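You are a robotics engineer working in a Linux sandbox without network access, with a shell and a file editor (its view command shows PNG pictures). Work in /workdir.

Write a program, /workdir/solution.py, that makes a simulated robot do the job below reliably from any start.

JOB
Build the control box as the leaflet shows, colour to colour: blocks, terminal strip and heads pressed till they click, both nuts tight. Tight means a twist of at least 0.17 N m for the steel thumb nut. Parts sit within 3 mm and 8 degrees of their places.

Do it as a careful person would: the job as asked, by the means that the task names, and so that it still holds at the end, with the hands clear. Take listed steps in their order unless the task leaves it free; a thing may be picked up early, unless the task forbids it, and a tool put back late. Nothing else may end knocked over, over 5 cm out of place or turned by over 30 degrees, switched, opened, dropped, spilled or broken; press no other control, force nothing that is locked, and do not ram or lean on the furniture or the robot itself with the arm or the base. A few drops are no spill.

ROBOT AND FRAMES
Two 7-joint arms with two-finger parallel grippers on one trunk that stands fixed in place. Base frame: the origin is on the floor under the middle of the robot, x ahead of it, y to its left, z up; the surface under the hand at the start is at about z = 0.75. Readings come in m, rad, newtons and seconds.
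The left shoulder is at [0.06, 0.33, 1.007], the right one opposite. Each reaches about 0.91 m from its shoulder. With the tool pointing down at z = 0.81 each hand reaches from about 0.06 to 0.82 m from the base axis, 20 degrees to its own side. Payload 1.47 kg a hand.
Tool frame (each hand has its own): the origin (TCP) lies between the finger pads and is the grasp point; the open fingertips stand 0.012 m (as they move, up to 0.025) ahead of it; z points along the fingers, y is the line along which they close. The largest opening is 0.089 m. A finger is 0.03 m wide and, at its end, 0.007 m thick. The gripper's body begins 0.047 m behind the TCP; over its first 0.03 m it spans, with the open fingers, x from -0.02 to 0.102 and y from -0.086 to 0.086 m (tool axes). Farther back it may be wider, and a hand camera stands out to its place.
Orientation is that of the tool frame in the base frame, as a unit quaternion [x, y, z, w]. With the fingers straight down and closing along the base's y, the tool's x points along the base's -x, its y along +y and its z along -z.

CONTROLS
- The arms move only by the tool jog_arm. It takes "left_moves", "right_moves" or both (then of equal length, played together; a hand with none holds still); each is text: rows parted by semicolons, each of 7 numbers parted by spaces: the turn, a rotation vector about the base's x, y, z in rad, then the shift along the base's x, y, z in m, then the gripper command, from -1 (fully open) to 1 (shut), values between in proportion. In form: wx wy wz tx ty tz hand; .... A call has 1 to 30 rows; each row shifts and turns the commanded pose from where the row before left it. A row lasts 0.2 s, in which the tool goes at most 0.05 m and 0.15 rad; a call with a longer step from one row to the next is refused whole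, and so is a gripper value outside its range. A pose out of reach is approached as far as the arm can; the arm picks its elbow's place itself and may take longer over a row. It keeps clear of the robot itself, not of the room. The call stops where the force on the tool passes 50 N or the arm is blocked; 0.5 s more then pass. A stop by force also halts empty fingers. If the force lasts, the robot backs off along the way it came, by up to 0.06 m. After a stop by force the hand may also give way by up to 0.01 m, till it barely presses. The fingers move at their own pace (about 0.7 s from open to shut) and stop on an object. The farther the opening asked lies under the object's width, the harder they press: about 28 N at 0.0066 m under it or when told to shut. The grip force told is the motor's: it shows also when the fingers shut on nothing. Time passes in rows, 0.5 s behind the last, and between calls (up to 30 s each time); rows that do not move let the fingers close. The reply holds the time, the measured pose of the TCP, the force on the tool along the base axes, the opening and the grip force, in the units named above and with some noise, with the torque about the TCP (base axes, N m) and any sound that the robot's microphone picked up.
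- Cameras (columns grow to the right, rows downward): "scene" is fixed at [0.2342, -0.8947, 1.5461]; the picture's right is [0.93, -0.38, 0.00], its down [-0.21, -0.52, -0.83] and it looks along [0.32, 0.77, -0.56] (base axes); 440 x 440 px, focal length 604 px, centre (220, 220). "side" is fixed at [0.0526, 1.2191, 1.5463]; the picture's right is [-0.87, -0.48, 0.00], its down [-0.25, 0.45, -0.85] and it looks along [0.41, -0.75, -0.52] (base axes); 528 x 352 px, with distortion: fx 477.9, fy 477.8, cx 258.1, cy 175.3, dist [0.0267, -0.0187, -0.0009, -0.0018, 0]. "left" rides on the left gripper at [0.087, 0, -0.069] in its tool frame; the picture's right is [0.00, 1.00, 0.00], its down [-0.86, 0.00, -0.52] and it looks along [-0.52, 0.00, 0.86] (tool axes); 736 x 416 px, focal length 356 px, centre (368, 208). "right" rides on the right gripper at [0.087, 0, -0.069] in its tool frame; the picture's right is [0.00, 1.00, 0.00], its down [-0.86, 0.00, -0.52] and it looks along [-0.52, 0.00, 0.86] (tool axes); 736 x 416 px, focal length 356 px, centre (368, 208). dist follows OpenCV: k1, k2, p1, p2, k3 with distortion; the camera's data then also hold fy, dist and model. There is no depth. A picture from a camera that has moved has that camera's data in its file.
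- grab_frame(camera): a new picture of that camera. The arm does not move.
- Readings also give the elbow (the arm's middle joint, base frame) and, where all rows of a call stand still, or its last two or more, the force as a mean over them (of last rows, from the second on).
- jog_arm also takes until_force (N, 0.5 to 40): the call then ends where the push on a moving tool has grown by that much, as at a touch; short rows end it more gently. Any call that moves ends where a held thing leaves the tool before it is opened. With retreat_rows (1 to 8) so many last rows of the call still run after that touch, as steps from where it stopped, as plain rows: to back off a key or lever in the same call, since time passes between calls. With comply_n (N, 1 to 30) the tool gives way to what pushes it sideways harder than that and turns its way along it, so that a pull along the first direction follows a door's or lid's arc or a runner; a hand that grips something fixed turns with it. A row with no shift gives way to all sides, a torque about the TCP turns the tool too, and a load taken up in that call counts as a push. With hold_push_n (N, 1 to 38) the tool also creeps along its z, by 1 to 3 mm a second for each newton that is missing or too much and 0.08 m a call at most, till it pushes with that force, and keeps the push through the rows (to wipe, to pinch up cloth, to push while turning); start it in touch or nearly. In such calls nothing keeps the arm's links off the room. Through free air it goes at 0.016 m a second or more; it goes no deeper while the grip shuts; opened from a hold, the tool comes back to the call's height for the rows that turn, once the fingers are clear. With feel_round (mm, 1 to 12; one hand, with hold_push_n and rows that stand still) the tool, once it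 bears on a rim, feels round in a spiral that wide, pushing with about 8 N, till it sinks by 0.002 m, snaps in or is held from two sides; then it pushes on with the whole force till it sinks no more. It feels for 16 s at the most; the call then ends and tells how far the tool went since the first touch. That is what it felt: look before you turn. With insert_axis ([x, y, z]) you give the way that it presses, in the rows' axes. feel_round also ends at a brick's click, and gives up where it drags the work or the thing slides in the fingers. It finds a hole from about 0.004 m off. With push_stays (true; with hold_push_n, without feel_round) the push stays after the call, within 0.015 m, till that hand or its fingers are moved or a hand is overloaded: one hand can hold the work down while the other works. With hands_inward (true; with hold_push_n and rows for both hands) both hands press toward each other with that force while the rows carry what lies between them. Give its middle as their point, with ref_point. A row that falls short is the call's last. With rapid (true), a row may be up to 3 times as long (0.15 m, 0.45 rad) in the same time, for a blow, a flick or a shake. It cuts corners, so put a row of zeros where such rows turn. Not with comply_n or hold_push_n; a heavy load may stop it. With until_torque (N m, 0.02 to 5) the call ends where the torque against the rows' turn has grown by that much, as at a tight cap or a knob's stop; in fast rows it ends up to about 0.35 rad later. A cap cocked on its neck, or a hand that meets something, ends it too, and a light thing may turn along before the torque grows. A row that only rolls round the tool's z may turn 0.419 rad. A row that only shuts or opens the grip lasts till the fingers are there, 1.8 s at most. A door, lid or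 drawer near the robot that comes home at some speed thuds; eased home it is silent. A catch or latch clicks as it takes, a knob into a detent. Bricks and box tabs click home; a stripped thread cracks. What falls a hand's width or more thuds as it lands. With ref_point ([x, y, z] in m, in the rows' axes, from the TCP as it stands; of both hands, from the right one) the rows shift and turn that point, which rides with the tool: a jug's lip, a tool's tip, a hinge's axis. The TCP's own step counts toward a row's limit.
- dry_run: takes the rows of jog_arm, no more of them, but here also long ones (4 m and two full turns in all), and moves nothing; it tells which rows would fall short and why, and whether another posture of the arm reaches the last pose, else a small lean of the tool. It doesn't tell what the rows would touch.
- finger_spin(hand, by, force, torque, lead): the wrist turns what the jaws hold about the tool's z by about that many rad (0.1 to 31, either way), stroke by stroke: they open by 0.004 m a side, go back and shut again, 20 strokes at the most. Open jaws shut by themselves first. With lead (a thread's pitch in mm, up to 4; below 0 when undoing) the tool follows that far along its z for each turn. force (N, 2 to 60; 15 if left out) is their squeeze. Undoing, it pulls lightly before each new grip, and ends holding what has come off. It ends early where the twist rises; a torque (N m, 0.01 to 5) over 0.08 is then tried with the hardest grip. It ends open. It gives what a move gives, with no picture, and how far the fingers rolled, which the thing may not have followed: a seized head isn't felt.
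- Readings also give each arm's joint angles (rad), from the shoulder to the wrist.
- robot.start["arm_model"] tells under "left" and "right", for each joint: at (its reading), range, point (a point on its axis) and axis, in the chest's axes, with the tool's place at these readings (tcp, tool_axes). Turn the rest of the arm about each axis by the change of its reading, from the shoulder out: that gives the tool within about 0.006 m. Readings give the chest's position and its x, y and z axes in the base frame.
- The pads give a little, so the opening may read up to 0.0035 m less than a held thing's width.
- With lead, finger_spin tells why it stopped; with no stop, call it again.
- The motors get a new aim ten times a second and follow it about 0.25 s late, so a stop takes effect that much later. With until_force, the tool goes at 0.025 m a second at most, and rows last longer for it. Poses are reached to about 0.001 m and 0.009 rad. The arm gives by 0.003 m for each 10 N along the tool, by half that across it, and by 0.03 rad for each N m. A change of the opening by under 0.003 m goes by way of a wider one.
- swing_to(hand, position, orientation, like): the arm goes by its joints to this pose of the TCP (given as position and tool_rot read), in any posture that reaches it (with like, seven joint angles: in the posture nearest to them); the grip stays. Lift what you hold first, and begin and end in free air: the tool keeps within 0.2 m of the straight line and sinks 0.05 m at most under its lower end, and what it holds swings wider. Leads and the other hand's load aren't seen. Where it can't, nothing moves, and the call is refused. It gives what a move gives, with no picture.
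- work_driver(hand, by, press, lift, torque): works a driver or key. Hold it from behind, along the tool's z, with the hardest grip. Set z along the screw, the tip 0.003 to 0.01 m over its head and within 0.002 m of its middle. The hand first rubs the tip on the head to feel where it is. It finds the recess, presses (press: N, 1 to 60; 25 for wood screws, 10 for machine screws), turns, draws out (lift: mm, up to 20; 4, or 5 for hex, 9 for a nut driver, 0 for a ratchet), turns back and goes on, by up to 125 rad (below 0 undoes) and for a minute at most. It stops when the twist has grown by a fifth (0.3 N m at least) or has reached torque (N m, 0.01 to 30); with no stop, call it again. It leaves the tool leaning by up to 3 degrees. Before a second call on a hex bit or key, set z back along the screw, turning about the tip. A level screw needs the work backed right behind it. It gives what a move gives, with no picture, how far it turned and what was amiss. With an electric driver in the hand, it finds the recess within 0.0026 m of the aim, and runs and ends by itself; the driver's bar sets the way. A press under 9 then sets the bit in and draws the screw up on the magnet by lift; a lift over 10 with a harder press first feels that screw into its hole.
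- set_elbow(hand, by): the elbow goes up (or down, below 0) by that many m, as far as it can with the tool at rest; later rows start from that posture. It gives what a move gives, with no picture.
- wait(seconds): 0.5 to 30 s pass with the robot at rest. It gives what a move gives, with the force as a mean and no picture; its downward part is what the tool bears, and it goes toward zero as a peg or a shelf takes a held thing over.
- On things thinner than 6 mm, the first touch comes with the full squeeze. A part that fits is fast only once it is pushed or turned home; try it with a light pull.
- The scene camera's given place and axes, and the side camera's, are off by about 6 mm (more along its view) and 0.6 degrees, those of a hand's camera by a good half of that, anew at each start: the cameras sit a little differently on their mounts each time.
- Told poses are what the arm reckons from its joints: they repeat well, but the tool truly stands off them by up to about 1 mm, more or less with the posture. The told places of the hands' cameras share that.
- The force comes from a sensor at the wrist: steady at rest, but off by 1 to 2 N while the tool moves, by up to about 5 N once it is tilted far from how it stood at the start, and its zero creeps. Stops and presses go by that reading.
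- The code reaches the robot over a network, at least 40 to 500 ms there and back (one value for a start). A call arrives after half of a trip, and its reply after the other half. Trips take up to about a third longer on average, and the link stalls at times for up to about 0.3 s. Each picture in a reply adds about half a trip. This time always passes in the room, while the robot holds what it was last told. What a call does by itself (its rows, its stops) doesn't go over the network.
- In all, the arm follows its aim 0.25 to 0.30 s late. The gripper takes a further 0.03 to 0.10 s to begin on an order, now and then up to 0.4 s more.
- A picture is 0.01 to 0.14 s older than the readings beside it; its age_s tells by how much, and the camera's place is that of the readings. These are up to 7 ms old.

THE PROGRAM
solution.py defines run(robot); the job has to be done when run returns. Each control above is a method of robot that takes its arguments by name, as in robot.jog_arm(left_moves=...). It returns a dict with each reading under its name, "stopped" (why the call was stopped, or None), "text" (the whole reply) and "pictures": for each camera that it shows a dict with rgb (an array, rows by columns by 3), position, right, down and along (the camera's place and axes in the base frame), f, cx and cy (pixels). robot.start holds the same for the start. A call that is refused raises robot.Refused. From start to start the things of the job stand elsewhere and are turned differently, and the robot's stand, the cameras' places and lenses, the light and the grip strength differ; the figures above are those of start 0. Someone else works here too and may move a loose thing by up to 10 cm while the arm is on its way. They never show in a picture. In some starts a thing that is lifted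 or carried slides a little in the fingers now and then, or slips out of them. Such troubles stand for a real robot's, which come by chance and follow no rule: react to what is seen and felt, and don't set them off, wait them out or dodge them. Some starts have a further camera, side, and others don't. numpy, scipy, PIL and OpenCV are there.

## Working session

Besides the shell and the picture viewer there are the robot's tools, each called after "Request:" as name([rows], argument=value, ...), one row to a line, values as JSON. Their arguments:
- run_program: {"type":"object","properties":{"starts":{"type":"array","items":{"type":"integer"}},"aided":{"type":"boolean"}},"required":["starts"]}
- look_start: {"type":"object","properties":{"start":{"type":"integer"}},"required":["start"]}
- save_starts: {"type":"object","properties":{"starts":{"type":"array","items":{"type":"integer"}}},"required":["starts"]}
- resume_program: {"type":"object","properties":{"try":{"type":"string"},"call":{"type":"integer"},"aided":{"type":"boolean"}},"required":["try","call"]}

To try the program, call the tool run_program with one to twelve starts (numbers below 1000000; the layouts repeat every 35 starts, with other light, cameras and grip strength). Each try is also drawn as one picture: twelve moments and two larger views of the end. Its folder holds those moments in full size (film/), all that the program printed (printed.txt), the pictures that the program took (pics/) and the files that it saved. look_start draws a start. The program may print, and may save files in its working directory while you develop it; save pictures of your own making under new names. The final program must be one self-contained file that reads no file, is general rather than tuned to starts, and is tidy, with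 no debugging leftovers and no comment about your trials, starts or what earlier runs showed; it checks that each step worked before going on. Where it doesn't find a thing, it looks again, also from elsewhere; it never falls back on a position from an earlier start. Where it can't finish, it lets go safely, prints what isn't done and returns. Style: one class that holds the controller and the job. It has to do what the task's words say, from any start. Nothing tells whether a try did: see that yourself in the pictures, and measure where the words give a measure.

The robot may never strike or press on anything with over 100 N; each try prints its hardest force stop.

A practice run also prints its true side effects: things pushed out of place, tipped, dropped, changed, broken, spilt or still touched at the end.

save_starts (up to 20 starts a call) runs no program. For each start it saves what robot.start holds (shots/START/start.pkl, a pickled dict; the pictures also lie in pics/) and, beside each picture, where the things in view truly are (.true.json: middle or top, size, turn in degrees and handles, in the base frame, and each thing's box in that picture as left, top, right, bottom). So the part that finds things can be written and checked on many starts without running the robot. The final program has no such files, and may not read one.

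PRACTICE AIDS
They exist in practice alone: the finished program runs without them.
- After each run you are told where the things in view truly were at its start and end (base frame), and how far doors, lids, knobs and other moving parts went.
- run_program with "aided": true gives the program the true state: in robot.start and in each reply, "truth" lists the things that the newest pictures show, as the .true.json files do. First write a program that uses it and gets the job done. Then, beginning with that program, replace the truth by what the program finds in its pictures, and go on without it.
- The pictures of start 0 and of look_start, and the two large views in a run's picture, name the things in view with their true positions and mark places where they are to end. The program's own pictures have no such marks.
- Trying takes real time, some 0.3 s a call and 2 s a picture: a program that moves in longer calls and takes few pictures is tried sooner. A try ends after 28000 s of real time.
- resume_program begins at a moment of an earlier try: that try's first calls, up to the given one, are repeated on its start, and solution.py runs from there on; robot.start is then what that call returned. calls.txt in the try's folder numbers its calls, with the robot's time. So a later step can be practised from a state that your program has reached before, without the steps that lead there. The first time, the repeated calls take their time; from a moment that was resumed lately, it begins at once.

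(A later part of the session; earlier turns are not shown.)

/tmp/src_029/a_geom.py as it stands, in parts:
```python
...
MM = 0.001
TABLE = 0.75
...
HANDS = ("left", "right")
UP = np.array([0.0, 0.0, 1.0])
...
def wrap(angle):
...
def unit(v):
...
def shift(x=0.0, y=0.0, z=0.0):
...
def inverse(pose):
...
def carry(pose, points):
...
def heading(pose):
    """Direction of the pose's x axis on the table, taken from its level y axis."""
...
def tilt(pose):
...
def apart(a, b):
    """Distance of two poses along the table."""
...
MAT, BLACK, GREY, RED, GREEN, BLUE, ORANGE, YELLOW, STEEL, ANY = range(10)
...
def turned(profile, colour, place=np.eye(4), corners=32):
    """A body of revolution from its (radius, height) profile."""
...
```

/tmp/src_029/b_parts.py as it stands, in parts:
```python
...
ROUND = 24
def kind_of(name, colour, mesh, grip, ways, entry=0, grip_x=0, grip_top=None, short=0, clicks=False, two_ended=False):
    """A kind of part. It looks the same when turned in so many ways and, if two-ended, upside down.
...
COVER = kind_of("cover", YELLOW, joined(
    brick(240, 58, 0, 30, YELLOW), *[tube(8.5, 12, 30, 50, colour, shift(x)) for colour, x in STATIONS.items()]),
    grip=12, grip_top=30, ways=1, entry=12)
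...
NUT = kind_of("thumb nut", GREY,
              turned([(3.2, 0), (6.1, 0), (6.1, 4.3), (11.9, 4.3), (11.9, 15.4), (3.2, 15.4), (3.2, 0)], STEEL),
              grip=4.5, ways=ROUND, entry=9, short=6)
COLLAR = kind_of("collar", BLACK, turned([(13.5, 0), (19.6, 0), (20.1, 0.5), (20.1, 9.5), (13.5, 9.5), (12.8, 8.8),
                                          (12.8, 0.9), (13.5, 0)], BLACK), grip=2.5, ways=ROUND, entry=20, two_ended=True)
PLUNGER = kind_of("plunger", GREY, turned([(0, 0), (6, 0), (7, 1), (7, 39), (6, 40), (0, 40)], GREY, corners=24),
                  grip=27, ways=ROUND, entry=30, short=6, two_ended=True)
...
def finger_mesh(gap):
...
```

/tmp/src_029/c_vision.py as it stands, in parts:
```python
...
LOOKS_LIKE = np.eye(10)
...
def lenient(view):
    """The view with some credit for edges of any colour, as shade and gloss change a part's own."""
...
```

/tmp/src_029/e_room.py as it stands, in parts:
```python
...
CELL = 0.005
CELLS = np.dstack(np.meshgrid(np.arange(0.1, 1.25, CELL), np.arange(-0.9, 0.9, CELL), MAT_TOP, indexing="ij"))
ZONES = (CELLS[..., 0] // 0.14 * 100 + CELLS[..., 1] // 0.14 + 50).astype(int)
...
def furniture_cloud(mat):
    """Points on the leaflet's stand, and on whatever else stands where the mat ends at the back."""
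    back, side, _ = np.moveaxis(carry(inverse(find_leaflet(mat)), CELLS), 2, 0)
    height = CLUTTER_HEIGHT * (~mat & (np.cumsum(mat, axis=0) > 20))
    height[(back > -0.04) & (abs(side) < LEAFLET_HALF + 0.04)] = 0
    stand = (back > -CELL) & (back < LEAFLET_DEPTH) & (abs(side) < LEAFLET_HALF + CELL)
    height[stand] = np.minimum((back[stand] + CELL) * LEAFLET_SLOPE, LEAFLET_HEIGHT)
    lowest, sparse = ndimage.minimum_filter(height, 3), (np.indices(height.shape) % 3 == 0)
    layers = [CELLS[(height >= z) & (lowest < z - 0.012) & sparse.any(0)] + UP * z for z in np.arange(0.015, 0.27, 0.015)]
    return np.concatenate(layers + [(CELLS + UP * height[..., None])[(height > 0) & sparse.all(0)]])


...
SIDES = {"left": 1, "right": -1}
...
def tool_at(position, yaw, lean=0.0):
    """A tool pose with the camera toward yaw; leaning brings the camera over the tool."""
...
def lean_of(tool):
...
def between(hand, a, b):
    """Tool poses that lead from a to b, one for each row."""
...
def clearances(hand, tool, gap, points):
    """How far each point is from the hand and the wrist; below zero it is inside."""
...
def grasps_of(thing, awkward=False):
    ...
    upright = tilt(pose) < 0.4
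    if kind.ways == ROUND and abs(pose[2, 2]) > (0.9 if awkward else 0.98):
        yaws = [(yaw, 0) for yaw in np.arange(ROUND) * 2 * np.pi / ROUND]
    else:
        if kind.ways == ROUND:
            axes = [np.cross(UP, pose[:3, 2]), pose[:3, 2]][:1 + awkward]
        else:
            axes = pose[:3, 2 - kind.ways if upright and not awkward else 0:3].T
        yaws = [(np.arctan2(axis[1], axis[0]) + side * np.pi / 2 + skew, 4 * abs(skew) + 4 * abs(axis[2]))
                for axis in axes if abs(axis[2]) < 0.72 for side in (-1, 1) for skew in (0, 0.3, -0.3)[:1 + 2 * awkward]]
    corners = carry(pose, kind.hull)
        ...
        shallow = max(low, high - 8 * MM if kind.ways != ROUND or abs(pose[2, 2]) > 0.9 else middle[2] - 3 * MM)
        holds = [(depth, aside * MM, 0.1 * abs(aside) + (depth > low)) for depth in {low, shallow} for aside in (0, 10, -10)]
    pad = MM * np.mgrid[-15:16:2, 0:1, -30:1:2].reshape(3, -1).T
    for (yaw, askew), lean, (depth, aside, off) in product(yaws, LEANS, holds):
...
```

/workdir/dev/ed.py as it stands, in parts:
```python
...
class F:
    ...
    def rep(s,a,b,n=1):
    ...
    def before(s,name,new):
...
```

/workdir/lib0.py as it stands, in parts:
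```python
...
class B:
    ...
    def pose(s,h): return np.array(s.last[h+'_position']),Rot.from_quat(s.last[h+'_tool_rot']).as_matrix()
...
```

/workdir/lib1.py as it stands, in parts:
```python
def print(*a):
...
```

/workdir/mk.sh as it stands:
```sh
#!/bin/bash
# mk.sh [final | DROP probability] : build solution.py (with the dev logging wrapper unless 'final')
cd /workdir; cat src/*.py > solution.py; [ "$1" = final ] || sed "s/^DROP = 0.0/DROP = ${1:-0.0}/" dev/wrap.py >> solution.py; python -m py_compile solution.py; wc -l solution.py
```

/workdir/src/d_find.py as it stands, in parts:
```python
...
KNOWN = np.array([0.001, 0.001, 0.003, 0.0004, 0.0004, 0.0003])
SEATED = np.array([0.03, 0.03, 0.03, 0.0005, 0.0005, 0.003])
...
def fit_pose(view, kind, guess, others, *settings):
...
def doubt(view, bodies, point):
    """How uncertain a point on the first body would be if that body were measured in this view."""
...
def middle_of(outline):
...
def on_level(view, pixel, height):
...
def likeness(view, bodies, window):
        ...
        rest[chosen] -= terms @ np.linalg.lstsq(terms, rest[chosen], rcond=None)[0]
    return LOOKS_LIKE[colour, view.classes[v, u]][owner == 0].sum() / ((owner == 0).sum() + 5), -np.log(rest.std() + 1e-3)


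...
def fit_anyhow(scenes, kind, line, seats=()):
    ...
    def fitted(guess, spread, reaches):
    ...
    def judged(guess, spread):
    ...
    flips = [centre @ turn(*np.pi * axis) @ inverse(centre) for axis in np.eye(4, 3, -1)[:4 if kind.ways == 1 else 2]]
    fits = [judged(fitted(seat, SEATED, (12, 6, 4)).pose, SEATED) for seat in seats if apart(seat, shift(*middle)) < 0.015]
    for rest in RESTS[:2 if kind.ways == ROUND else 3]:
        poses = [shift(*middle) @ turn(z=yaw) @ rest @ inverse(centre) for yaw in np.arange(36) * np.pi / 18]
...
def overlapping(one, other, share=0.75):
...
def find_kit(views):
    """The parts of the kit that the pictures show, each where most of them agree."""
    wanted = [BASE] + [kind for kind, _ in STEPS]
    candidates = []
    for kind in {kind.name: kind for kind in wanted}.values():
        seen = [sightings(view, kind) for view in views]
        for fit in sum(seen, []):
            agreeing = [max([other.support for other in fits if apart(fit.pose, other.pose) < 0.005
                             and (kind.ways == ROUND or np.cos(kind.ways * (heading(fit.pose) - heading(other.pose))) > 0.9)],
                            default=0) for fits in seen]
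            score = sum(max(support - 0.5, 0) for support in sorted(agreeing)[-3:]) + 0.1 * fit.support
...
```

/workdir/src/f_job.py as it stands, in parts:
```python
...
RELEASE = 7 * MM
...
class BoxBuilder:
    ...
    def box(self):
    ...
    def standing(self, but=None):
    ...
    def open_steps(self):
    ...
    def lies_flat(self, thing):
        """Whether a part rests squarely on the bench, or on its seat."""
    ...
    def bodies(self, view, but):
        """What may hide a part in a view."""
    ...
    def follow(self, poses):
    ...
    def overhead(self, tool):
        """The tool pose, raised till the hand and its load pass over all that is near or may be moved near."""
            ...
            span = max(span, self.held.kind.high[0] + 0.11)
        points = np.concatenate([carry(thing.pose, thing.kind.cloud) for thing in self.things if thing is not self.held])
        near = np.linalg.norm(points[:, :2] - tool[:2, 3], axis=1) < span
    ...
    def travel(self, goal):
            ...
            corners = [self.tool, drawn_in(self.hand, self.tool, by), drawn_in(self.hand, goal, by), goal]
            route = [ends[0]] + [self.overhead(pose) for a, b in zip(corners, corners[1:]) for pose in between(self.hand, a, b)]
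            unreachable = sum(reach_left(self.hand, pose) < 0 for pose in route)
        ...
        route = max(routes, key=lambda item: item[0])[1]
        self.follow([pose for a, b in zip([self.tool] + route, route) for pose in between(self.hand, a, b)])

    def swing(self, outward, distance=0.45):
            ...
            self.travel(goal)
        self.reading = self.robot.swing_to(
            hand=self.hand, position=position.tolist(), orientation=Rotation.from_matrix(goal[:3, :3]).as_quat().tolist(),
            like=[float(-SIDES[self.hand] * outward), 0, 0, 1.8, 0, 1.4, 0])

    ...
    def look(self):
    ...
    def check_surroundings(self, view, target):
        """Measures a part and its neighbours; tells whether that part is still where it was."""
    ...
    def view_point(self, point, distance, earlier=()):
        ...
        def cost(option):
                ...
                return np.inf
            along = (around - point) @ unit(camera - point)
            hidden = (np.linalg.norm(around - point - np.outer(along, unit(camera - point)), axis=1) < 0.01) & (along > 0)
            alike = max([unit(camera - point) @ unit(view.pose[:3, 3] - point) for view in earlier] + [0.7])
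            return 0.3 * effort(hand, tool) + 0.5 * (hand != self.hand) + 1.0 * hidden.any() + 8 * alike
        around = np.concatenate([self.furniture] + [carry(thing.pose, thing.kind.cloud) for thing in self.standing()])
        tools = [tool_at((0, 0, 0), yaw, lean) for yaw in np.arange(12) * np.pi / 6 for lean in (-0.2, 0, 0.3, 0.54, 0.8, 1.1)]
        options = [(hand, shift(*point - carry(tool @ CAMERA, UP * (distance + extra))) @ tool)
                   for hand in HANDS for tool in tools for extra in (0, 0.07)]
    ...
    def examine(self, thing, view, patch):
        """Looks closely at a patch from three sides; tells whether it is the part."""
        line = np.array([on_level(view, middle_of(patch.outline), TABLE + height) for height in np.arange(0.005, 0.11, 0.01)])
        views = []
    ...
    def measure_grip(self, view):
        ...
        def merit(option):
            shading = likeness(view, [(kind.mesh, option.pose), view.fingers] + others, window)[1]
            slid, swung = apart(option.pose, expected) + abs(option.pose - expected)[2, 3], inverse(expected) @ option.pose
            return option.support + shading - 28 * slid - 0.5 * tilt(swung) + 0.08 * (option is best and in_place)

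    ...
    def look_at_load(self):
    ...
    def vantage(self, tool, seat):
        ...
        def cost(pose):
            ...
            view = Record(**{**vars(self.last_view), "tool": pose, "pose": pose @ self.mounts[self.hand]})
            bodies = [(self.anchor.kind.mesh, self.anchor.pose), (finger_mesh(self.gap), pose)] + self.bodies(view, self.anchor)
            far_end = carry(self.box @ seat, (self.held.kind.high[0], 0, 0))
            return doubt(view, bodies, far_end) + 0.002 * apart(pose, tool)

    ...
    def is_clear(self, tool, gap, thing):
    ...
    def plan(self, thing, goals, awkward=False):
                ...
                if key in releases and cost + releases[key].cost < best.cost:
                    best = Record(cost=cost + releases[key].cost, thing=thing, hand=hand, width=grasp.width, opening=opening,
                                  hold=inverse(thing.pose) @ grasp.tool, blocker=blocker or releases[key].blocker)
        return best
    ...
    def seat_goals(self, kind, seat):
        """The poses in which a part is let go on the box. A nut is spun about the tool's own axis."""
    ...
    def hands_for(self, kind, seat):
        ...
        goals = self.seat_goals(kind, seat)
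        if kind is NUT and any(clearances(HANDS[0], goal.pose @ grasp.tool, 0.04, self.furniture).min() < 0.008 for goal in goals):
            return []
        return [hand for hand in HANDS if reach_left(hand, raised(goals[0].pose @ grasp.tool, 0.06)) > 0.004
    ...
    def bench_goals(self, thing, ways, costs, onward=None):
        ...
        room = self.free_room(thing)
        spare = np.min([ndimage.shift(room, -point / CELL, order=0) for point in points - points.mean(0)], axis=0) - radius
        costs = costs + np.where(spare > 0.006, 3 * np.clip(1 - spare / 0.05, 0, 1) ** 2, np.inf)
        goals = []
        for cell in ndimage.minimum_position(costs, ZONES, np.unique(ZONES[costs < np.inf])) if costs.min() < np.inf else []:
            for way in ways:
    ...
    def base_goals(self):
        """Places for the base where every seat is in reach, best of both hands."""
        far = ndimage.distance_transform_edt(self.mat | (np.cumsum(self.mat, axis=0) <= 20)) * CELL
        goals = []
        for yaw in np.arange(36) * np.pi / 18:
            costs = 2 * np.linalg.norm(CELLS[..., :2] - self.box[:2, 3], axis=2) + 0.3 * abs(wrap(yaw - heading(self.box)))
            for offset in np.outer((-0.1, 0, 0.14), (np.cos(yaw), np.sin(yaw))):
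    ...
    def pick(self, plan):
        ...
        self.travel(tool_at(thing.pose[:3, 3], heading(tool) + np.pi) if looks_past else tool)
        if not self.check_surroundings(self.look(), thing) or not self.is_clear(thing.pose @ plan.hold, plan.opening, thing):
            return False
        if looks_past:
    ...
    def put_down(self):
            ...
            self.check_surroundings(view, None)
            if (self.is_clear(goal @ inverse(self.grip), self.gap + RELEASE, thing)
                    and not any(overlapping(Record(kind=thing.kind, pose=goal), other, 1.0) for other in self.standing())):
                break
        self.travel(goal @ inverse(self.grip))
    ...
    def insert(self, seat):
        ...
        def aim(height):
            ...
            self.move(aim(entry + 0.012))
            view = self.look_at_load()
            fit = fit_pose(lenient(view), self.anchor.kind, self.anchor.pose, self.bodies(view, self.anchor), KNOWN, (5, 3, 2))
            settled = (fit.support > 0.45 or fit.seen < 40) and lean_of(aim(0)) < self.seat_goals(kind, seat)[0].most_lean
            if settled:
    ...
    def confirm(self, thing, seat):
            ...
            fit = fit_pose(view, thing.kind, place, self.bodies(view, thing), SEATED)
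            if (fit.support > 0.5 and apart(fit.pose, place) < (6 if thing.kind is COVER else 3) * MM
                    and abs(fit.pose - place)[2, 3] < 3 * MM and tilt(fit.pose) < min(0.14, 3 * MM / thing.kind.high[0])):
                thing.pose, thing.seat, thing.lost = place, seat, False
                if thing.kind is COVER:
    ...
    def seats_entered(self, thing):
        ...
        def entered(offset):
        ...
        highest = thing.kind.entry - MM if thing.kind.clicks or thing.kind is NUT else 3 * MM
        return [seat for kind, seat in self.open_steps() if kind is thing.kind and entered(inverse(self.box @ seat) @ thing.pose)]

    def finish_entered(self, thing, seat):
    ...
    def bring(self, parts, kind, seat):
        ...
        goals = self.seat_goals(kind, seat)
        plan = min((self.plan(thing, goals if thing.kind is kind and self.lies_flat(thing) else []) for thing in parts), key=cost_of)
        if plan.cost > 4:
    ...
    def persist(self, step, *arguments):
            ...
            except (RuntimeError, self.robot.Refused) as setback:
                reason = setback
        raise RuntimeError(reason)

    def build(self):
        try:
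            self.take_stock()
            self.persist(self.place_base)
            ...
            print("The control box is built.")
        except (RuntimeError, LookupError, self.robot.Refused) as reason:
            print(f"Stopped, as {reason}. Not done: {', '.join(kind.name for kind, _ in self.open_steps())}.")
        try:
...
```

```bash
cd /workdir && cp -r src /tmp/src_033 && cat > /tmp/e.py <<'EOF'
exec(open('/workdir/dev/ed.py').read())
with F('src/b_parts.py') as f:
    f.rep('''COLLAR = kind_of("collar", BLACK, turned([(13.5, 0), (19.6, 0), (20.1, 0.5), (20.1, 9.5), (13.5, 9.5), (12.8, 8.8),
                                          (12.8, 0.9), (13.5, 0)], BLACK), grip=2.5, ways=ROUND, entry=20, two_ended=True)''',
'''COLLAR = kind_of("collar", BLACK, turned([(13.5, 0), (19.6, 0), (20.1, 0.5), (20.1, 9.5), (13.5, 9.5), (12.8, 8.8),
                                          (12.8, 0.9), (13.5, 0)], BLACK),
                 grip=2.5, ways=ROUND, entry=20, two_ended=True)''')
with F('src/d_find.py') as f:
    f.rep('''    return LOOKS_LIKE[colour, view.classes[v, u]][owner == 0].sum() / ((owner == 0).sum() + 5), -np.log(rest.std() + 1e-3)''',
'''    alike = LOOKS_LIKE[colour, view.classes[v, u]][owner == 0]
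    return alike.sum() / (len(alike) + 5), -np.log(rest.std() + 1e-3)''')
    f.rep('''    fits = [judged(fitted(seat, SEATED, (12, 6, 4)).pose, SEATED) for seat in seats if apart(seat, shift(*middle)) < 0.015]''',
'''    fits = [judged(fitted(seat, SEATED, (12, 6, 4)).pose, SEATED)
            for seat in seats if apart(seat, shift(*middle)) < 0.015]''')
    f.rep('''    """The parts of the kit that the pictures show, each where most of them agree."""
''','''    """The parts of the kit that the pictures show, each where most of them agree."""
    def agree(one, other):
        ways, angle = one.kind.ways, heading(one.pose) - heading(other.pose)
        return apart(one.pose, other.pose) < 0.005 and (ways == ROUND or np.cos(ways * angle) > 0.9)

''')
    f.rep('''            agreeing = [max([other.support for other in fits if apart(fit.pose, other.pose) < 0.005
                             and (kind.ways == ROUND or np.cos(kind.ways * (heading(fit.pose) - heading(other.pose))) > 0.9)],
                            default=0) for fits in seen]''',
'''            agreeing = [max([other.support for other in fits if agree(fit, other)], default=0) for fits in seen]''')
with F('src/e_room.py') as f:
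    f.rep('''    layers = [CELLS[(height >= z) & (lowest < z - 0.012) & sparse.any(0)] + UP * z for z in np.arange(0.015, 0.27, 0.015)]''',
'''    layers = [CELLS[(height >= z) & (lowest < z - 0.012) & sparse.any(0)] + UP * z
              for z in np.arange(0.015, 0.27, 0.015)]''')
    f.rep('''        yaws = [(np.arctan2(axis[1], axis[0]) + side * np.pi / 2 + skew, 4 * abs(skew) + 4 * abs(axis[2]))
                for axis in axes if abs(axis[2]) < 0.72 for side in (-1, 1) for skew in (0, 0.3, -0.3)[:1 + 2 * awkward]]''',
'''        skews = (0, 0.3, -0.3) if awkward else (0,)
        yaws = [(np.arctan2(axis[1], axis[0]) + side * np.pi / 2 + skew, 4 * abs(skew) + 4 * abs(axis[2]))
                for axis in axes if abs(axis[2]) < 0.72 for side in (-1, 1) for skew in skews]''')
    f.rep('''        holds = [(depth, aside * MM, 0.1 * abs(aside) + (depth > low)) for depth in {low, shallow} for aside in (0, 10, -10)]''',
'''        holds = [(depth, aside * MM, 0.1 * abs(aside) + (depth > low))
                 for depth in {low, shallow} for aside in (0, 10, -10)]''')
with F('src/f_job.py') as f:
    f.rep('''        points = np.concatenate([carry(thing.pose, thing.kind.cloud) for thing in self.things if thing is not self.held])''',
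'''        others = [thing for thing in self.things if thing is not self.held]
        points = np.concatenate([carry(thing.pose, thing.kind.cloud) for thing in others])''')
    f.rep('''            route = [ends[0]] + [self.overhead(pose) for a, b in zip(corners, corners[1:]) for pose in between(self.hand, a, b)]''',
'''            route = [ends[0]] + [self.overhead(pose) for pose in through(self.hand, corners)]''')
    f.rep('''        self.follow([pose for a, b in zip([self.tool] + route, route) for pose in between(self.hand, a, b)])''',
'''        self.follow(through(self.hand, [self.tool] + route))''')
    f.rep('''        self.reading = self.robot.swing_to(
            hand=self.hand, position=position.tolist(), orientation=Rotation.from_matrix(goal[:3, :3]).as_quat().tolist(),
            like=[float(-SIDES[self.hand] * outward), 0, 0, 1.8, 0, 1.4, 0])''',
'''        self.reading = self.robot.swing_to(hand=self.hand, position=position.tolist(),
                                           orientation=Rotation.from_matrix(goal[:3, :3]).as_quat().tolist(),
                                           like=[float(-SIDES[self.hand] * outward), 0, 0, 1.8, 0, 1.4, 0])''')
    f.rep('''            along = (around - point) @ unit(camera - point)
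            hidden = (np.linalg.norm(around - point - np.outer(along, unit(camera - point)), axis=1) < 0.01) & (along > 0)
            alike = max([unit(camera - point) @ unit(view.pose[:3, 3] - point) for view in earlier] + [0.7])''',
'''            sight = unit(camera - point)
            along = (around - point) @ sight
            hidden = (np.linalg.norm(around - point - np.outer(along, sight), axis=1) < 0.01) & (along > 0)
            alike = max([sight @ unit(view.pose[:3, 3] - point) for view in earlier] + [0.7])''')
    f.rep('''        tools = [tool_at((0, 0, 0), yaw, lean) for yaw in np.arange(12) * np.pi / 6 for lean in (-0.2, 0, 0.3, 0.54, 0.8, 1.1)]''',
'''        tools = [tool_at((0, 0, 0), yaw, lean)
                 for yaw in np.arange(12) * np.pi / 6 for lean in (-0.2, 0, 0.3, 0.54, 0.8, 1.1)]''')
    f.rep('''        line = np.array([on_level(view, middle_of(patch.outline), TABLE + height) for height in np.arange(0.005, 0.11, 0.01)])''',
'''        line = np.array([on_level(view, middle_of(patch.outline), z) for z in TABLE + np.arange(0.005, 0.11, 0.01)])''')
    f.rep('''            slid, swung = apart(option.pose, expected) + abs(option.pose - expected)[2, 3], inverse(expected) @ option.pose
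            return option.support + shading - 28 * slid - 0.5 * tilt(swung) + 0.08 * (option is best and in_place)''',
'''            slid = apart(option.pose, expected) + abs(option.pose - expected)[2, 3]
            swung = tilt(inverse(expected) @ option.pose)
            return option.support + shading - 28 * slid - 0.5 * swung + 0.08 * (option is best and in_place)''')
    f.rep('''            bodies = [(self.anchor.kind.mesh, self.anchor.pose), (finger_mesh(self.gap), pose)] + self.bodies(view, self.anchor)
            far_end = carry(self.box @ seat, (self.held.kind.high[0], 0, 0))
            return doubt(view, bodies, far_end) + 0.002 * apart(pose, tool)''',
'''            bodies = [(self.anchor.kind.mesh, self.anchor.pose), (finger_mesh(self.gap), pose)]
            far_end = carry(self.box @ seat, (self.held.kind.high[0], 0, 0))
            return doubt(view, bodies + self.bodies(view, self.anchor), far_end) + 0.002 * apart(pose, tool)''')
    f.rep('''                    best = Record(cost=cost + releases[key].cost, thing=thing, hand=hand, width=grasp.width, opening=opening,
                                  hold=inverse(thing.pose) @ grasp.tool, blocker=blocker or releases[key].blocker)''',
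'''                    best = Record(cost=cost + releases[key].cost, blocker=blocker or releases[key].blocker,
                                  thing=thing, hand=hand, hold=inverse(thing.pose) @ grasp.tool,
                                  width=grasp.width, opening=opening)''')
    f.rep('''        if kind is NUT and any(clearances(HANDS[0], goal.pose @ grasp.tool, 0.04, self.furniture).min() < 0.008 for goal in goals):''',
'''        if kind is NUT and any(clearances(HANDS[0], goal.pose @ grasp.tool, 0.04, self.furniture).min() < 0.008
                               for goal in goals):''')
    f.rep('''        spare = np.min([ndimage.shift(room, -point / CELL, order=0) for point in points - points.mean(0)], axis=0) - radius''',
'''        offsets = (points.mean(0) - points) / CELL
        spare = np.min([ndimage.shift(room, offset, order=0) for offset in offsets], axis=0) - radius''')
    f.rep('''        goals = []
        for cell in ndimage.minimum_position(costs, ZONES, np.unique(ZONES[costs < np.inf])) if costs.min() < np.inf else []:''',
'''        goals, zones = [], np.unique(ZONES[costs < np.inf])
        for cell in ndimage.minimum_position(costs, ZONES, zones) if len(zones) else []:''')
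    f.rep('''            costs = 2 * np.linalg.norm(CELLS[..., :2] - self.box[:2, 3], axis=2) + 0.3 * abs(wrap(yaw - heading(self.box)))''',
'''            costs = 2 * away + 0.3 * abs(wrap(yaw - heading(self.box)))''')
    f.rep('''(np.cumsum(self.mat, axis=0) <= 20)) * CELL
        goals = []''','''(np.cumsum(self.mat, axis=0) <= 20)) * CELL
        goals, away = [], np.linalg.norm(CELLS[..., :2] - self.box[:2, 3], axis=2)''')
    f.rep('''        if not self.check_surroundings(self.look(), thing) or not self.is_clear(thing.pose @ plan.hold, plan.opening, thing):
            return False''','''        in_place = self.check_surroundings(self.look(), thing)
        if not in_place or not self.is_clear(thing.pose @ plan.hold, plan.opening, thing):
            return False''')
    f.rep('''            if (self.is_clear(goal @ inverse(self.grip), self.gap + RELEASE, thing)
                    and not any(overlapping(Record(kind=thing.kind, pose=goal), other, 1.0) for other in self.standing())):
                break''','''            taken = any(overlapping(Record(kind=thing.kind, pose=goal), other, 1.0) for other in self.standing())
            if not taken and self.is_clear(goal @ inverse(self.grip), self.gap + RELEASE, thing):
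                break''')
    f.rep('''            view = self.look_at_load()
            fit = fit_pose(lenient(view), self.anchor.kind, self.anchor.pose, self.bodies(view, self.anchor), KNOWN, (5, 3, 2))
            settled = (fit.support > 0.45 or fit.seen < 40) and lean_of(aim(0)) < self.seat_goals(kind, seat)[0].most_lean''',
'''            view = lenient(self.look_at_load())
            fit = fit_pose(view, self.anchor.kind, self.anchor.pose, self.bodies(view, self.anchor), KNOWN, (5, 3, 2))
            upright = lean_of(aim(0)) < self.seat_goals(kind, seat)[0].most_lean
            settled = upright and (fit.support > 0.45 or fit.seen < 40)''')
    f.rep('''            if (fit.support > 0.5 and apart(fit.pose, place) < (6 if thing.kind is COVER else 3) * MM
                    and abs(fit.pose - place)[2, 3] < 3 * MM and tilt(fit.pose) < min(0.14, 3 * MM / thing.kind.high[0])):''',
'''            if (fit.support > 0.5 and apart(fit.pose, place) < (6 if thing.kind is COVER else 3) * MM
                    and abs(fit.pose - place)[2, 3] < 3 * MM
                    and tilt(fit.pose) < min(0.14, 3 * MM / thing.kind.high[0])):''')
    f.rep('''        return [seat for kind, seat in self.open_steps() if kind is thing.kind and entered(inverse(self.box @ seat) @ thing.pose)]''',
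'''        return [seat for kind, seat in self.open_steps()
                if kind is thing.kind and entered(inverse(self.box @ seat) @ thing.pose)]''')
    f.rep('''        plan = min((self.plan(thing, goals if thing.kind is kind and self.lies_flat(thing) else []) for thing in parts), key=cost_of)''',
'''        plans = [self.plan(thing, goals if thing.kind is kind and self.lies_flat(thing) else []) for thing in parts]
        plan = min(plans, key=cost_of)''')
    f.rep('''                reason = setback
''','''                reason = setback
                print(f"Trying again, as {reason}.")
''')
EOF
python /tmp/e.py && awk 'length($0)>120 {print FILENAME":"FNR": "$0}' src/*.py; grep -n "def clearances" -B3 src/e_room.py
```

```text
135-    return poses
136-
137-
138:def clearances(hand, tool, gap, points):
```

```bash
cd /workdir && cat > /tmp/e.py <<'EOF'
exec(open('/workdir/dev/ed.py').read())
with F('src/e_room.py') as f:
    f.before('clearances','''
def through(hand, corners):
    return [pose for a, b in zip(corners, corners[1:]) for pose in between(hand, a, b)]
''')
with F('src/f_job.py') as f:
    f.rep('''    def build(self):
        try:''','''    def build(self):
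        """Follows the leaflet. Whatever stops it, the hand lets go and is taken clear."""
        try:''')
    f.rep('''        except (RuntimeError, LookupError, self.robot.Refused) as reason:
            print(f"Stopped''','''        except Exception as reason:
            print(f"Stopped''')
EOF
python /tmp/e.py && ./mk.sh final && python -m pyflakes solution.py
```

```text
1790 solution.py
python3.13: No module named pyflakes
```

Request:
run_program(starts=[105,106,111,118,122,128,136,107,115,125])

```text
start 105: the program ran to its end; ended at 1270 s after 681 calls; force stops 0; side effects: none; picture: runs/034_start105/film.png
truly, at the start (base frame, m): control box base middle [0.61, 0.148, 0.781], turned -77.0 degrees; cable gland middle [0.573, 0.341, 0.758], turned 18.0 degrees; control box cover middle [0.712, 0.534, 0.775], turned 72.0 degrees; button collar middle [0.757, -0.134, 0.755], turned -125.0 degrees; plunger middle [0.541, -0.199, 0.77], turned 59.0 degrees; button collar middle [0.845, -0.118, 0.755], turned -17.0 degrees; plunger middle [0.429, -0.023, 0.77], turned 137.0 degrees; button collar middle [0.633, -0.23, 0.755], turned -132.0 degrees; pilot lamp middle [0.621, -0.137, 0.77], turned 174.0 degrees; contact block middle [0.703, 0.164, 0.768], turned 158.0 degrees; contact block middle [0.471, 0.113, 0.768], turned 69.0 degrees; contact block middle [0.754, 0.208, 0.768], turned -116.0 degrees; terminal strip middle [0.718, 0.349, 0.766], turned 101.0 degrees; steel thumb nut middle [0.485, 0.215, 0.757], turned -161.0 degrees; steel thumb nut middle [0.589, -0.043, 0.757], turned 30.0 degrees; stop mushroom middle [0.495, -0.091, 0.767], turned 85.0 degrees
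truly, at the end (base frame, m): control box base middle [0.611, 0.146, 0.781], turned -77.0 degrees; cable gland middle [0.641, 0.02, 0.765], turned -77.0 degrees; control box cover middle [0.611, 0.145, 0.799], turned -76.0 degrees; button collar middle [0.599, 0.196, 0.809], turned -66.0 degrees; plunger middle [0.611, 0.145, 0.814], turned 86.0 degrees; button collar middle [0.624, 0.095, 0.809], turned 54.0 degrees; plunger middle [0.599, 0.195, 0.814], turned 166.0 degrees; button collar middle [0.612, 0.146, 0.809], turned -58.0 degrees; pilot lamp middle [0.624, 0.095, 0.814], turned -160.0 degrees; contact block middle [0.599, 0.196, 0.776], turned 104.0 degrees; contact block middle [0.611, 0.146, 0.776], turned 103.0 degrees; contact block middle [0.623, 0.095, 0.776], turned 103.0 degrees; terminal strip middle [0.617, 0.12, 0.774], turned 104.0 degrees; steel thumb nut middle [0.633, 0.051, 0.811], turned -170.0 degrees; steel thumb nut middle [0.589, 0.24, 0.811], turned 8.0 degrees; stop mushroom middle [0.599, 0.196, 0.832], turned 113.0 degrees
The control box is built.

start 106: the program ran to its end; ended at 1346 s after 736 calls; force stops 0; side effects: none; picture: runs/034_start106/film.png
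truly, at the start (base frame, m): control box base middle [0.73, 0.28, 0.781], turned 14.0 degrees; cable gland middle [0.53, 0.475, 0.758], turned -170.0 degrees; control box cover middle [0.734, 0.422, 0.775], turned -14.0 degrees; button collar middle [0.678, -0.069, 0.755], turned 20.0 degrees; plunger middle [0.634, 0.169, 0.77], turned -17.0 degrees; button collar middle [0.642, 0.084, 0.755], turned 84.0 degrees; plunger middle [0.808, -0.29, 0.77], turned -124.0 degrees; button collar middle [0.674, -0.166, 0.755], turned 42.0 degrees; pilot lamp middle [0.802, 0.049, 0.77], turned -16.0 degrees; contact block middle [0.559, 0.34, 0.768], turned -75.0 degrees; contact block middle [0.812, 0.128, 0.768], turned 162.0 degrees; contact block middle [0.528, 0.408, 0.768], turned 56.0 degrees; terminal strip middle [0.53, 0.16, 0.766], turned 50.0 degrees; steel thumb nut middle [0.735, 0.07, 0.757], turned 23.0 degrees; steel thumb nut middle [0.496, 0.207, 0.757], turned 12.0 degrees; stop mushroom middle [0.565, 0.05, 0.767], turned -7.0 degrees
truly, at the end (base frame, m): control box base middle [0.574, 0.6, 0.781], turned -51.0 degrees; cable gland middle [0.657, 0.5, 0.765], turned -51.0 degrees; control box cover middle [0.575, 0.601, 0.799], turned -51.0 degrees; button collar middle [0.575, 0.601, 0.809], turned 28.0 degrees; plunger middle [0.542, 0.641, 0.814], turned 35.0 degrees; button collar middle [0.543, 0.641, 0.809], turned 94.0 degrees; plunger middle [0.575, 0.601, 0.814], turned -31.0 degrees; button collar middle [0.609, 0.561, 0.809], turned 76.0 degrees; pilot lamp middle [0.608, 0.561, 0.814], turned 17.0 degrees; contact block middle [0.541, 0.64, 0.776], turned -51.0 degrees; contact block middle [0.574, 0.6, 0.776], turned 129.0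 degrees; contact block middle [0.607, 0.56, 0.776], turned -51.0 degrees; terminal strip middle [0.591, 0.58, 0.774], turned -50.0 degrees; steel thumb nut middle [0.636, 0.525, 0.811], turned 4.0 degrees; steel thumb nut middle [0.513, 0.675, 0.811], turned -13.0 degrees; stop mushroom middle [0.542, 0.641, 0.832], turned 62.0 degrees
The control box is built.

start 111: the program ran to its end; ended at 1190 s after 671 calls; force stops 0; side effects: none; picture: runs/034_start111/film.png
truly, at the start (base frame, m): control box base middle [0.682, 0.024, 0.781], turned 86.0 degrees; cable gland middle [0.485, 0.028, 0.758], turned -20.0 degrees; control box cover middle [0.747, 0.369, 0.775], turned -79.0 degrees; button collar middle [0.496, -0.126, 0.755], turned 60.0 degrees; plunger middle [0.546, -0.166, 0.77], turned -86.0 degrees; button collar middle [0.765, -0.257, 0.755], turned 153.0 degrees; plunger middle [0.725, -0.313, 0.77], turned 175.0 degrees; button collar middle [0.638, -0.42, 0.755], turned 66.0 degrees; pilot lamp middle [0.602, -0.252, 0.77], turned 75.0 degrees; contact block middle [0.665, 0.365, 0.768], turned -87.0 degrees; contact block middle [0.635, 0.306, 0.768], turned 20.0 degrees; contact block middle [0.604, 0.17, 0.768], turned 91.0 degrees; terminal strip middle [0.836, -0.023, 0.766], turned -118.0 degrees; steel thumb nut middle [0.564, 0.04, 0.757], turned 11.0 degrees; steel thumb nut middle [0.927, -0.322, 0.757], turned -104.0 degrees; stop mushroom middle [0.622, -0.161, 0.767], turned 173.0 degrees
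truly, at the end (base frame, m): control box base middle [0.683, 0.022, 0.781], turned 85.0 degrees; cable gland middle [0.694, 0.151, 0.765], turned 85.0 degrees; control box cover middle [0.684, 0.022, 0.799], turned 85.0 degrees; button collar middle [0.684, 0.021, 0.809], turned 40.0 degrees; plunger middle [0.684, 0.022, 0.814], turned -59.0 degrees; button collar middle [0.688, 0.074, 0.809], turned -137.0 degrees; plunger middle [0.68, -0.03, 0.814], turned -161.0 degrees; button collar middle [0.68, -0.029, 0.809], turned 136.0 degrees; pilot lamp middle [0.689, 0.073, 0.814], turned 87.0 degrees; contact block middle [0.679, -0.03, 0.776], turned -95.0 degrees; contact block middle [0.683, 0.022, 0.776], turned 85.0 degrees; contact block middle [0.687, 0.074, 0.776], turned 86.0 degrees; terminal strip middle [0.685, 0.048, 0.774], turned 85.0 degrees; steel thumb nut middle [0.675, -0.075, 0.811], turned -13.0 degrees; steel thumb nut middle [0.691, 0.119, 0.811], turned -13.0 degrees; stop mushroom middle [0.68, -0.03, 0.832], turned -161.0 degrees
The control box is built.

start 118: the program ran to its end; ended at 1089 s after 634 calls; force stops 0; side effects: none; picture: runs/034_start118/film.png
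truly, at the start (base frame, m): control box base middle [0.637, -0.045, 0.781], turned 90.0 degrees; cable gland middle [0.599, 0.229, 0.758], turned 159.0 degrees; control box cover middle [0.61, 0.43, 0.775], turned 163.0 degrees; button collar middle [0.686, -0.222, 0.755], turned -54.0 degrees; plunger middle [0.786, -0.143, 0.77], turned -16.0 degrees; button collar middle [0.895, -0.273, 0.755], turned -105.0 degrees; plunger middle [0.456, -0.265, 0.77], turned 7.0 degrees; button collar middle [0.742, -0.087, 0.755], turned 84.0 degrees; pilot lamp middle [0.584, -0.299, 0.77], turned 57.0 degrees; contact block middle [0.691, 0.241, 0.768], turned 75.0 degrees; contact block middle [0.436, -0.047, 0.768], turned -109.0 degrees; contact block middle [0.727, 0.044, 0.768], turned 58.0 degrees; terminal strip middle [0.648, 0.176, 0.766], turned 144.0 degrees; steel thumb nut middle [0.533, -0.32, 0.757], turned 13.0 degrees; steel thumb nut middle [0.518, 0.032, 0.757], turned -87.0 degrees; stop mushroom middle [0.547, -0.026, 0.767], turned -168.0 degrees
truly, at the end (base frame, m): control box base middle [0.636, -0.045, 0.781], turned 90.0 degrees; cable gland middle [0.637, 0.085, 0.765], turned 90.0 degrees; control box cover middle [0.636, -0.045, 0.799], turned 90.0 degrees; button collar middle [0.637, -0.096, 0.809], turned 20.0 degrees; plunger middle [0.635, -0.045, 0.814], turned -106.0 degrees; button collar middle [0.636, 0.008, 0.809], turned -90.0 degrees; plunger middle [0.635, -0.096, 0.814], turned 20.0 degrees; button collar middle [0.636, -0.044, 0.809], turned 130.0 degrees; pilot lamp middle [0.636, 0.007, 0.814], turned 92.0 degrees; contact block middle [0.636, -0.097, 0.776], turned 90.0 degrees; contact block middle [0.636,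 -0.045, 0.776], turned -90.0 degrees; contact block middle [0.636, 0.007, 0.776], turned 90.0 degrees; terminal strip middle [0.636, -0.019, 0.774], turned 90.0 degrees; steel thumb nut middle [0.636, -0.142, 0.811], turned 55.0 degrees; steel thumb nut middle [0.636, 0.052, 0.811], turned -124.0 degrees; stop mushroom middle [0.636, -0.097, 0.832], turned 57.0 degrees
The control box is built.

start 122: the program ran to its end; ended at 1254 s after 666 calls; force stops 0; side effects: none; picture: runs/034_start122/film.png
truly, at the start (base frame, m): control box base middle [0.683, 0.032, 0.781], turned 14.0 degrees; cable gland middle [0.624, 0.381, 0.758], turned 112.0 degrees; control box cover middle [0.724, 0.369, 0.775], turned -105.0 degrees; button collar middle [0.796, -0.09, 0.755], turned 111.0 degrees; plunger middle [0.522, 0.105, 0.77], turned -70.0 degrees; button collar middle [0.474, -0.198, 0.755], turned -12.0 degrees; plunger middle [0.83, -0.169, 0.77], turned 135.0 degrees; button collar middle [0.707, -0.358, 0.755], turned -48.0 degrees; pilot lamp middle [0.662, -0.056, 0.77], turned 175.0 degrees; contact block middle [0.587, 0.218, 0.768], turned 100.0 degrees; contact block middle [0.518, 0.048, 0.768], turned -109.0 degrees; contact block middle [0.632, 0.127, 0.768], turned -40.0 degrees; terminal strip middle [0.73, 0.205, 0.766], turned -170.0 degrees; steel thumb nut middle [0.6, -0.074, 0.757], turned 88.0 degrees; steel thumb nut middle [0.54, -0.06, 0.757], turned -162.0 degrees; stop mushroom middle [0.701, -0.172, 0.767], turned 113.0 degrees
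truly, at the end (base frame, m): control box base middle [0.447, -0.015, 0.781], turned -90.0 degrees; cable gland middle [0.448, -0.144, 0.765], turned -90.0 degrees; control box cover middle [0.447, -0.014, 0.799], turned -90.0 degrees; button collar middle [0.447, -0.066, 0.809], turned -173.0 degrees; plunger middle [0.446, 0.038, 0.814], turned -70.0 degrees; button collar middle [0.446, 0.037, 0.809], turned -26.0 degrees; plunger middle [0.446, -0.014, 0.814], turned 169.0 degrees; button collar middle [0.447, -0.013, 0.809], turned 14.0 degrees; pilot lamp middle [0.446, -0.066, 0.814], turned -169.0 degrees; contact block middle [0.446, 0.037, 0.776], turned 90.0 degrees; contact block middle [0.447, -0.015, 0.776], turned -90.0 degrees; contact block middle [0.447, -0.067, 0.776], turned -90.0 degrees; terminal strip middle [0.447, -0.041, 0.774], turned 90.0 degrees; steel thumb nut middle [0.446, 0.082, 0.811], turned 37.0 degrees; steel thumb nut middle [0.448, -0.112, 0.811], turned 147.0 degrees; stop mushroom middle [0.446, 0.038, 0.832], turned 143.0 degrees
The control box is built.

start 128: the program ran to its end; ended at 1083 s after 654 calls; force stops 0; side effects: none; picture: runs/034_start128/film.png
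truly, at the start (base frame, m): control box base middle [0.556, 0.016, 0.781], turned 176.0 degrees; cable gland middle [0.505, 0.201, 0.758], turned 69.0 degrees; control box cover middle [0.682, 0.241, 0.775], turned -82.0 degrees; button collar middle [0.477, -0.251, 0.755], turned 20.0 degrees; plunger middle [0.421, -0.248, 0.77], turned 158.0 degrees; button collar middle [0.673, -0.186, 0.755], turned 14.0 degrees; plunger middle [0.574, -0.278, 0.77], turned 117.0 degrees; button collar middle [0.646, -0.436, 0.755], turned 19.0 degrees; pilot lamp middle [0.815, -0.471, 0.77], turned -164.0 degrees; contact block middle [0.481, 0.132, 0.768], turned -9.0 degrees; contact block middle [0.519, -0.19, 0.768], turned -115.0 degrees; contact block middle [0.502, -0.055, 0.768], turned -134.0 degrees; terminal strip middle [0.886, 0.107, 0.766], turned -2.0 degrees; steel thumb nut middle [0.611, -0.094, 0.757], turned 49.0 degrees; steel thumb nut middle [0.625, -0.368, 0.757], turned -112.0 degrees; stop mushroom middle [0.579, -0.193, 0.767], turned -20.0 degrees
truly, at the end (base frame, m): control box base middle [0.559, 0.015, 0.781], turned 176.0 degrees; cable gland middle [0.43, 0.024, 0.765], turned 176.0 degrees; control box cover middle [0.56, 0.015, 0.799], turned 176.0 degrees; button collar middle [0.612, 0.012, 0.809], turned 32.0 degrees; plunger middle [0.611, 0.011, 0.814], turned 171.0 degrees; button collar middle [0.56, 0.015, 0.809], turned 26.0 degrees; button collar middle [0.508, 0.019, 0.809], turned 61.0 degrees; pilot lamp middle [0.508, 0.018, 0.814], turned -109.0 degrees; contact block middle [0.611, 0.012, 0.776], turned -4.0 degrees; contact block middle [0.559, 0.015, 0.776], turned -4.0 degrees; contact block middle [0.507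, 0.019, 0.776], turned 177.0 degrees; terminal strip middle [0.533, 0.017, 0.774], turned -3.0 degrees; steel thumb nut middle [0.656, 0.009, 0.811], turned 41.0 degrees; steel thumb nut middle [0.462, 0.021, 0.811], turned -121.0 degrees; stop mushroom middle [0.612, 0.012, 0.832], turned -8.0 degrees; start button head middle [0.56, 0.015, 0.828], turned -59.0 degrees
The control box is built.

start 136: the program ran to its end; ended at 1501 s after 703 calls; force stops 0; side effects: none; picture: runs/034_start136/film.png
truly, at the start (base frame, m): control box base middle [0.66, 0.079, 0.781], turned 11.0 degrees; cable gland middle [0.631, 0.324, 0.758], turned -114.0 degrees; control box cover middle [0.783, 0.281, 0.775], turned -109.0 degrees; button collar middle [0.827, 0.031, 0.755], turned -41.0 degrees; plunger middle [0.611, -0.103, 0.77], turned 1.0 degrees; button collar middle [0.711, -0.116, 0.755], turned -115.0 degrees; plunger middle [0.546, -0.014, 0.77], turned -4.0 degrees; button collar middle [0.904, -0.313, 0.755], turned 72.0 degrees; pilot lamp middle [0.73, -0.002, 0.77], turned -177.0 degrees; contact block middle [0.655, 0.17, 0.768], turned 1.0 degrees; contact block middle [0.57, 0.271, 0.768], turned 121.0 degrees; contact block middle [0.572, 0.214, 0.768], turned 89.0 degrees; terminal strip middle [0.535, 0.159, 0.766], turned 88.0 degrees; steel thumb nut middle [0.572, -0.244, 0.757], turned 59.0 degrees; steel thumb nut middle [0.721, -0.26, 0.757], turned -165.0 degrees; stop mushroom middle [0.655, -0.256, 0.767], turned 72.0 degrees
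truly, at the end (base frame, m): control box base middle [0.503, -0.166, 0.781], turned -90.0 degrees; cable gland middle [0.503, -0.295, 0.765], turned -90.0 degrees; control box cover middle [0.503, -0.167, 0.799], turned -90.0 degrees; button collar middle [0.504, -0.166, 0.809], turned -25.0 degrees; plunger middle [0.504, -0.166, 0.814], turned 4.0 degrees; button collar middle [0.504, -0.115, 0.809], turned -71.0 degrees; plunger middle [0.503, -0.115, 0.814], turned -3.0 degrees; button collar middle [0.503, -0.218, 0.809], turned 147.0 degrees; pilot lamp middle [0.504, -0.219, 0.814], turned 168.0 degrees; contact block middle [0.503, -0.114, 0.776], turned -90.0 degrees; contact block middle [0.503, -0.166, 0.776], turned 90.0 degrees; contact block middle [0.503, -0.218, 0.776], turned 90.0 degrees; terminal strip middle [0.503, -0.192, 0.774], turned 90.0 degrees; steel thumb nut middle [0.503, -0.263, 0.811], turned 97.0 degrees; steel thumb nut middle [0.503, -0.069, 0.811], turned -124.0 degrees; stop mushroom middle [0.503, -0.115, 0.832], turned 88.0 degrees
The control box is built.

start 107: the program ran to its end; ended at 1358 s after 647 calls; force stops 0; side effects: none; picture: runs/034_start107/film.png
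truly, at the start (base frame, m): control box base middle [0.542, -0.048, 0.781], turned 87.0 degrees; cable gland middle [0.522, 0.11, 0.758], turned 76.0 degrees; control box cover middle [0.567, 0.424, 0.775], turned -155.0 degrees; button collar middle [0.662, -0.298, 0.755], turned -117.0 degrees; plunger middle [0.404, -0.126, 0.77], turned -57.0 degrees; button collar middle [0.656, -0.112, 0.755], turned -163.0 degrees; plunger middle [0.379, -0.198, 0.77], turned 152.0 degrees; button collar middle [0.449, -0.009, 0.755], turned 14.0 degrees; pilot lamp middle [0.543, -0.256, 0.77], turned -71.0 degrees; contact block middle [0.598, 0.192, 0.768], turned -15.0 degrees; contact block middle [0.514, 0.252, 0.768], turned -148.0 degrees; contact block middle [0.674, 0.241, 0.768], turned -123.0 degrees; terminal strip middle [0.376, -0.003, 0.766], turned 50.0 degrees; steel thumb nut middle [0.739, -0.161, 0.757], turned 125.0 degrees; steel thumb nut middle [0.432, 0.104, 0.757], turned 22.0 degrees; stop mushroom middle [0.442, -0.31, 0.767], turned -11.0 degrees
truly, at the end (base frame, m): control box base middle [0.543, -0.05, 0.781], turned 87.0 degrees; cable gland middle [0.55, 0.079, 0.765], turned 87.0 degrees; control box cover middle [0.543, -0.05, 0.799], turned 87.0 degrees; button collar middle [0.54, -0.102, 0.809], turned -60.0 degrees; plunger middle [0.54, -0.102, 0.814], turned -59.0 degrees; button collar middle [0.543, -0.05, 0.809], turned -121.0 degrees; plunger middle [0.542, -0.05, 0.814], turned 165.0 degrees; button collar middle [0.546, 0.002, 0.809], turned -79.0 degrees; pilot lamp middle [0.546, 0.002, 0.814], turned -41.0 degrees; contact block middle [0.54, -0.102, 0.776], turned -93.0 degrees; contact block middle [0.543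, -0.05, 0.776], turned -93.0 degrees; contact block middle [0.545, 0.002, 0.776], turned 87.0 degrees; terminal strip middle [0.544, -0.024, 0.774], turned 87.0 degrees; steel thumb nut middle [0.548, 0.047, 0.811], turned -167.0 degrees; steel thumb nut middle [0.537, -0.147, 0.811], turned -32.0 degrees; stop mushroom middle [0.54, -0.102, 0.832], turned 16.0 degrees
The control box is built.

start 115: the program ran to its end; ended at 1287 s after 746 calls; force stops 0; side effects: none; picture: runs/034_start115/film.png
truly, at the start (base frame, m): control box base middle [0.626, 0.138, 0.781], turned -86.0 degrees; cable gland middle [0.527, 0.389, 0.758], turned 121.0 degrees; control box cover middle [0.786, 0.455, 0.775], turned 165.0 degrees; button collar middle [0.451, -0.105, 0.755], turned 46.0 degrees; plunger middle [0.765, 0.162, 0.77], turned -81.0 degrees; button collar middle [0.706, 0.133, 0.755], turned -122.0 degrees; plunger middle [0.558, 0.079, 0.77], turned -31.0 degrees; button collar middle [0.703, -0.071, 0.755], turned -42.0 degrees; pilot lamp middle [0.529, 0.184, 0.77], turned -57.0 degrees; contact block middle [0.5, 0.135, 0.768], turned 159.0 degrees; contact block middle [0.518, 0.27, 0.768], turned -3.0 degrees; contact block middle [0.501, 0.322, 0.768], turned 115.0 degrees; terminal strip middle [0.699, 0.339, 0.766], turned -58.0 degrees; steel thumb nut middle [0.475, 0.002, 0.757], turned -9.0 degrees; steel thumb nut middle [0.551, 0.012, 0.757], turned 177.0 degrees; stop mushroom middle [0.624, -0.044, 0.767], turned 114.0 degrees
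truly, at the end (base frame, m): control box base middle [0.626, 0.139, 0.781], turned -86.0 degrees; cable gland middle [0.634, 0.01, 0.765], turned -86.0 degrees; control box cover middle [0.626, 0.14, 0.799], turned -86.0 degrees; button collar middle [0.623, 0.191, 0.809], turned 35.0 degrees; plunger middle [0.626, 0.139, 0.814], turned -76.0 degrees; button collar middle [0.626, 0.139, 0.809], turned -163.0 degrees; plunger middle [0.622, 0.191, 0.814], turned -13.0 degrees; button collar middle [0.629, 0.088, 0.809], turned 7.0 degrees; pilot lamp middle [0.629, 0.088, 0.814], turned -83.0 degrees; contact block middle [0.623, 0.191, 0.776], turned 93.0 degrees; contact block middle [0.626, 0.139, 0.776], turned 94.0 degrees; contact block middle [0.629, 0.087, 0.776], turned 94.0 degrees; terminal strip middle [0.627, 0.113, 0.774], turned -86.0 degrees; steel thumb nut middle [0.62, 0.236, 0.811], turned -40.0 degrees; steel thumb nut middle [0.632, 0.042, 0.811], turned 114.0 degrees; stop mushroom middle [0.622, 0.191, 0.832], turned 163.0 degrees
Trying again, as the lamp lens does not go into its place.
The control box is built.

start 125: the program ran to its end; ended at 2123 s after 1086 calls; force stops 0; side effects: none; picture: runs/034_start125/film.png
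truly, at the start (base frame, m): control box base middle [0.519, -0.03, 0.781], turned -89.0 degrees; cable gland middle [0.345, 0.268, 0.758], turned 57.0 degrees; control box cover middle [0.453, 0.267, 0.775], turned 85.0 degrees; button collar middle [0.596, -0.227, 0.755], turned -145.0 degrees; plunger middle [0.48, -0.222, 0.77], turned -107.0 degrees; button collar middle [0.694, -0.435, 0.755], turned -32.0 degrees; plunger middle [0.602, -0.057, 0.77], turned 42.0 degrees; button collar middle [0.619, -0.109, 0.755], turned -90.0 degrees; pilot lamp middle [0.41, -0.203, 0.77], turned 131.0 degrees; contact block middle [0.696, 0.218, 0.768], turned 176.0 degrees; contact block middle [0.37, 0.201, 0.768], turned -110.0 degrees; contact block middle [0.338, -0.111, 0.768], turned 69.0 degrees; terminal strip middle [0.34, 0.032, 0.766], turned 71.0 degrees; steel thumb nut middle [0.564, -0.307, 0.757], turned -154.0 degrees; steel thumb nut middle [0.666, -0.294, 0.757], turned -178.0 degrees; stop mushroom middle [0.406, -0.089, 0.767], turned 124.0 degrees
truly, at the end (base frame, m): control box base middle [0.52, -0.03, 0.781], turned -89.0 degrees; cable gland middle [0.521, -0.159, 0.765], turned -89.0 degrees; control box cover middle [0.52, -0.03, 0.799], turned -89.0 degrees; button collar middle [0.52, 0.023, 0.809], turned -101.0 degrees; plunger middle [0.52, 0.022, 0.814], turned -93.0 degrees; button collar middle [0.52, -0.029, 0.809], turned 58.0 degrees; plunger middle [0.521, -0.03, 0.814], turned 15.0 degrees; button collar middle [0.522, -0.081, 0.809], turned 1.0 degrees; pilot lamp middle [0.521, -0.082, 0.814], turned 147.0 degrees; contact block middle [0.519, 0.022, 0.776], turned -88.0 degrees; contact block middle [0.52, -0.03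, 0.776], turned -90.0 degrees; contact block middle [0.52, -0.082, 0.776], turned 91.0 degrees; terminal strip middle [0.52, -0.056, 0.774], turned 90.0 degrees; steel thumb nut middle [0.519, 0.067, 0.811], turned -132.0 degrees; steel thumb nut middle [0.521, -0.127, 0.811], turned -127.0 degrees; stop mushroom middle [0.519, 0.022, 0.832], turned 110.0 degrees
Trying again, as the red block slipped out of the fingers.
Trying again, as stopped in row 1 (left hand): the held thing left the tool; the commanded pose is now the measured one.
Trying again, as the thumb nut slipped out of the fingers.
Trying again, as the collar slipped out of the fingers.
The control box is built.
```

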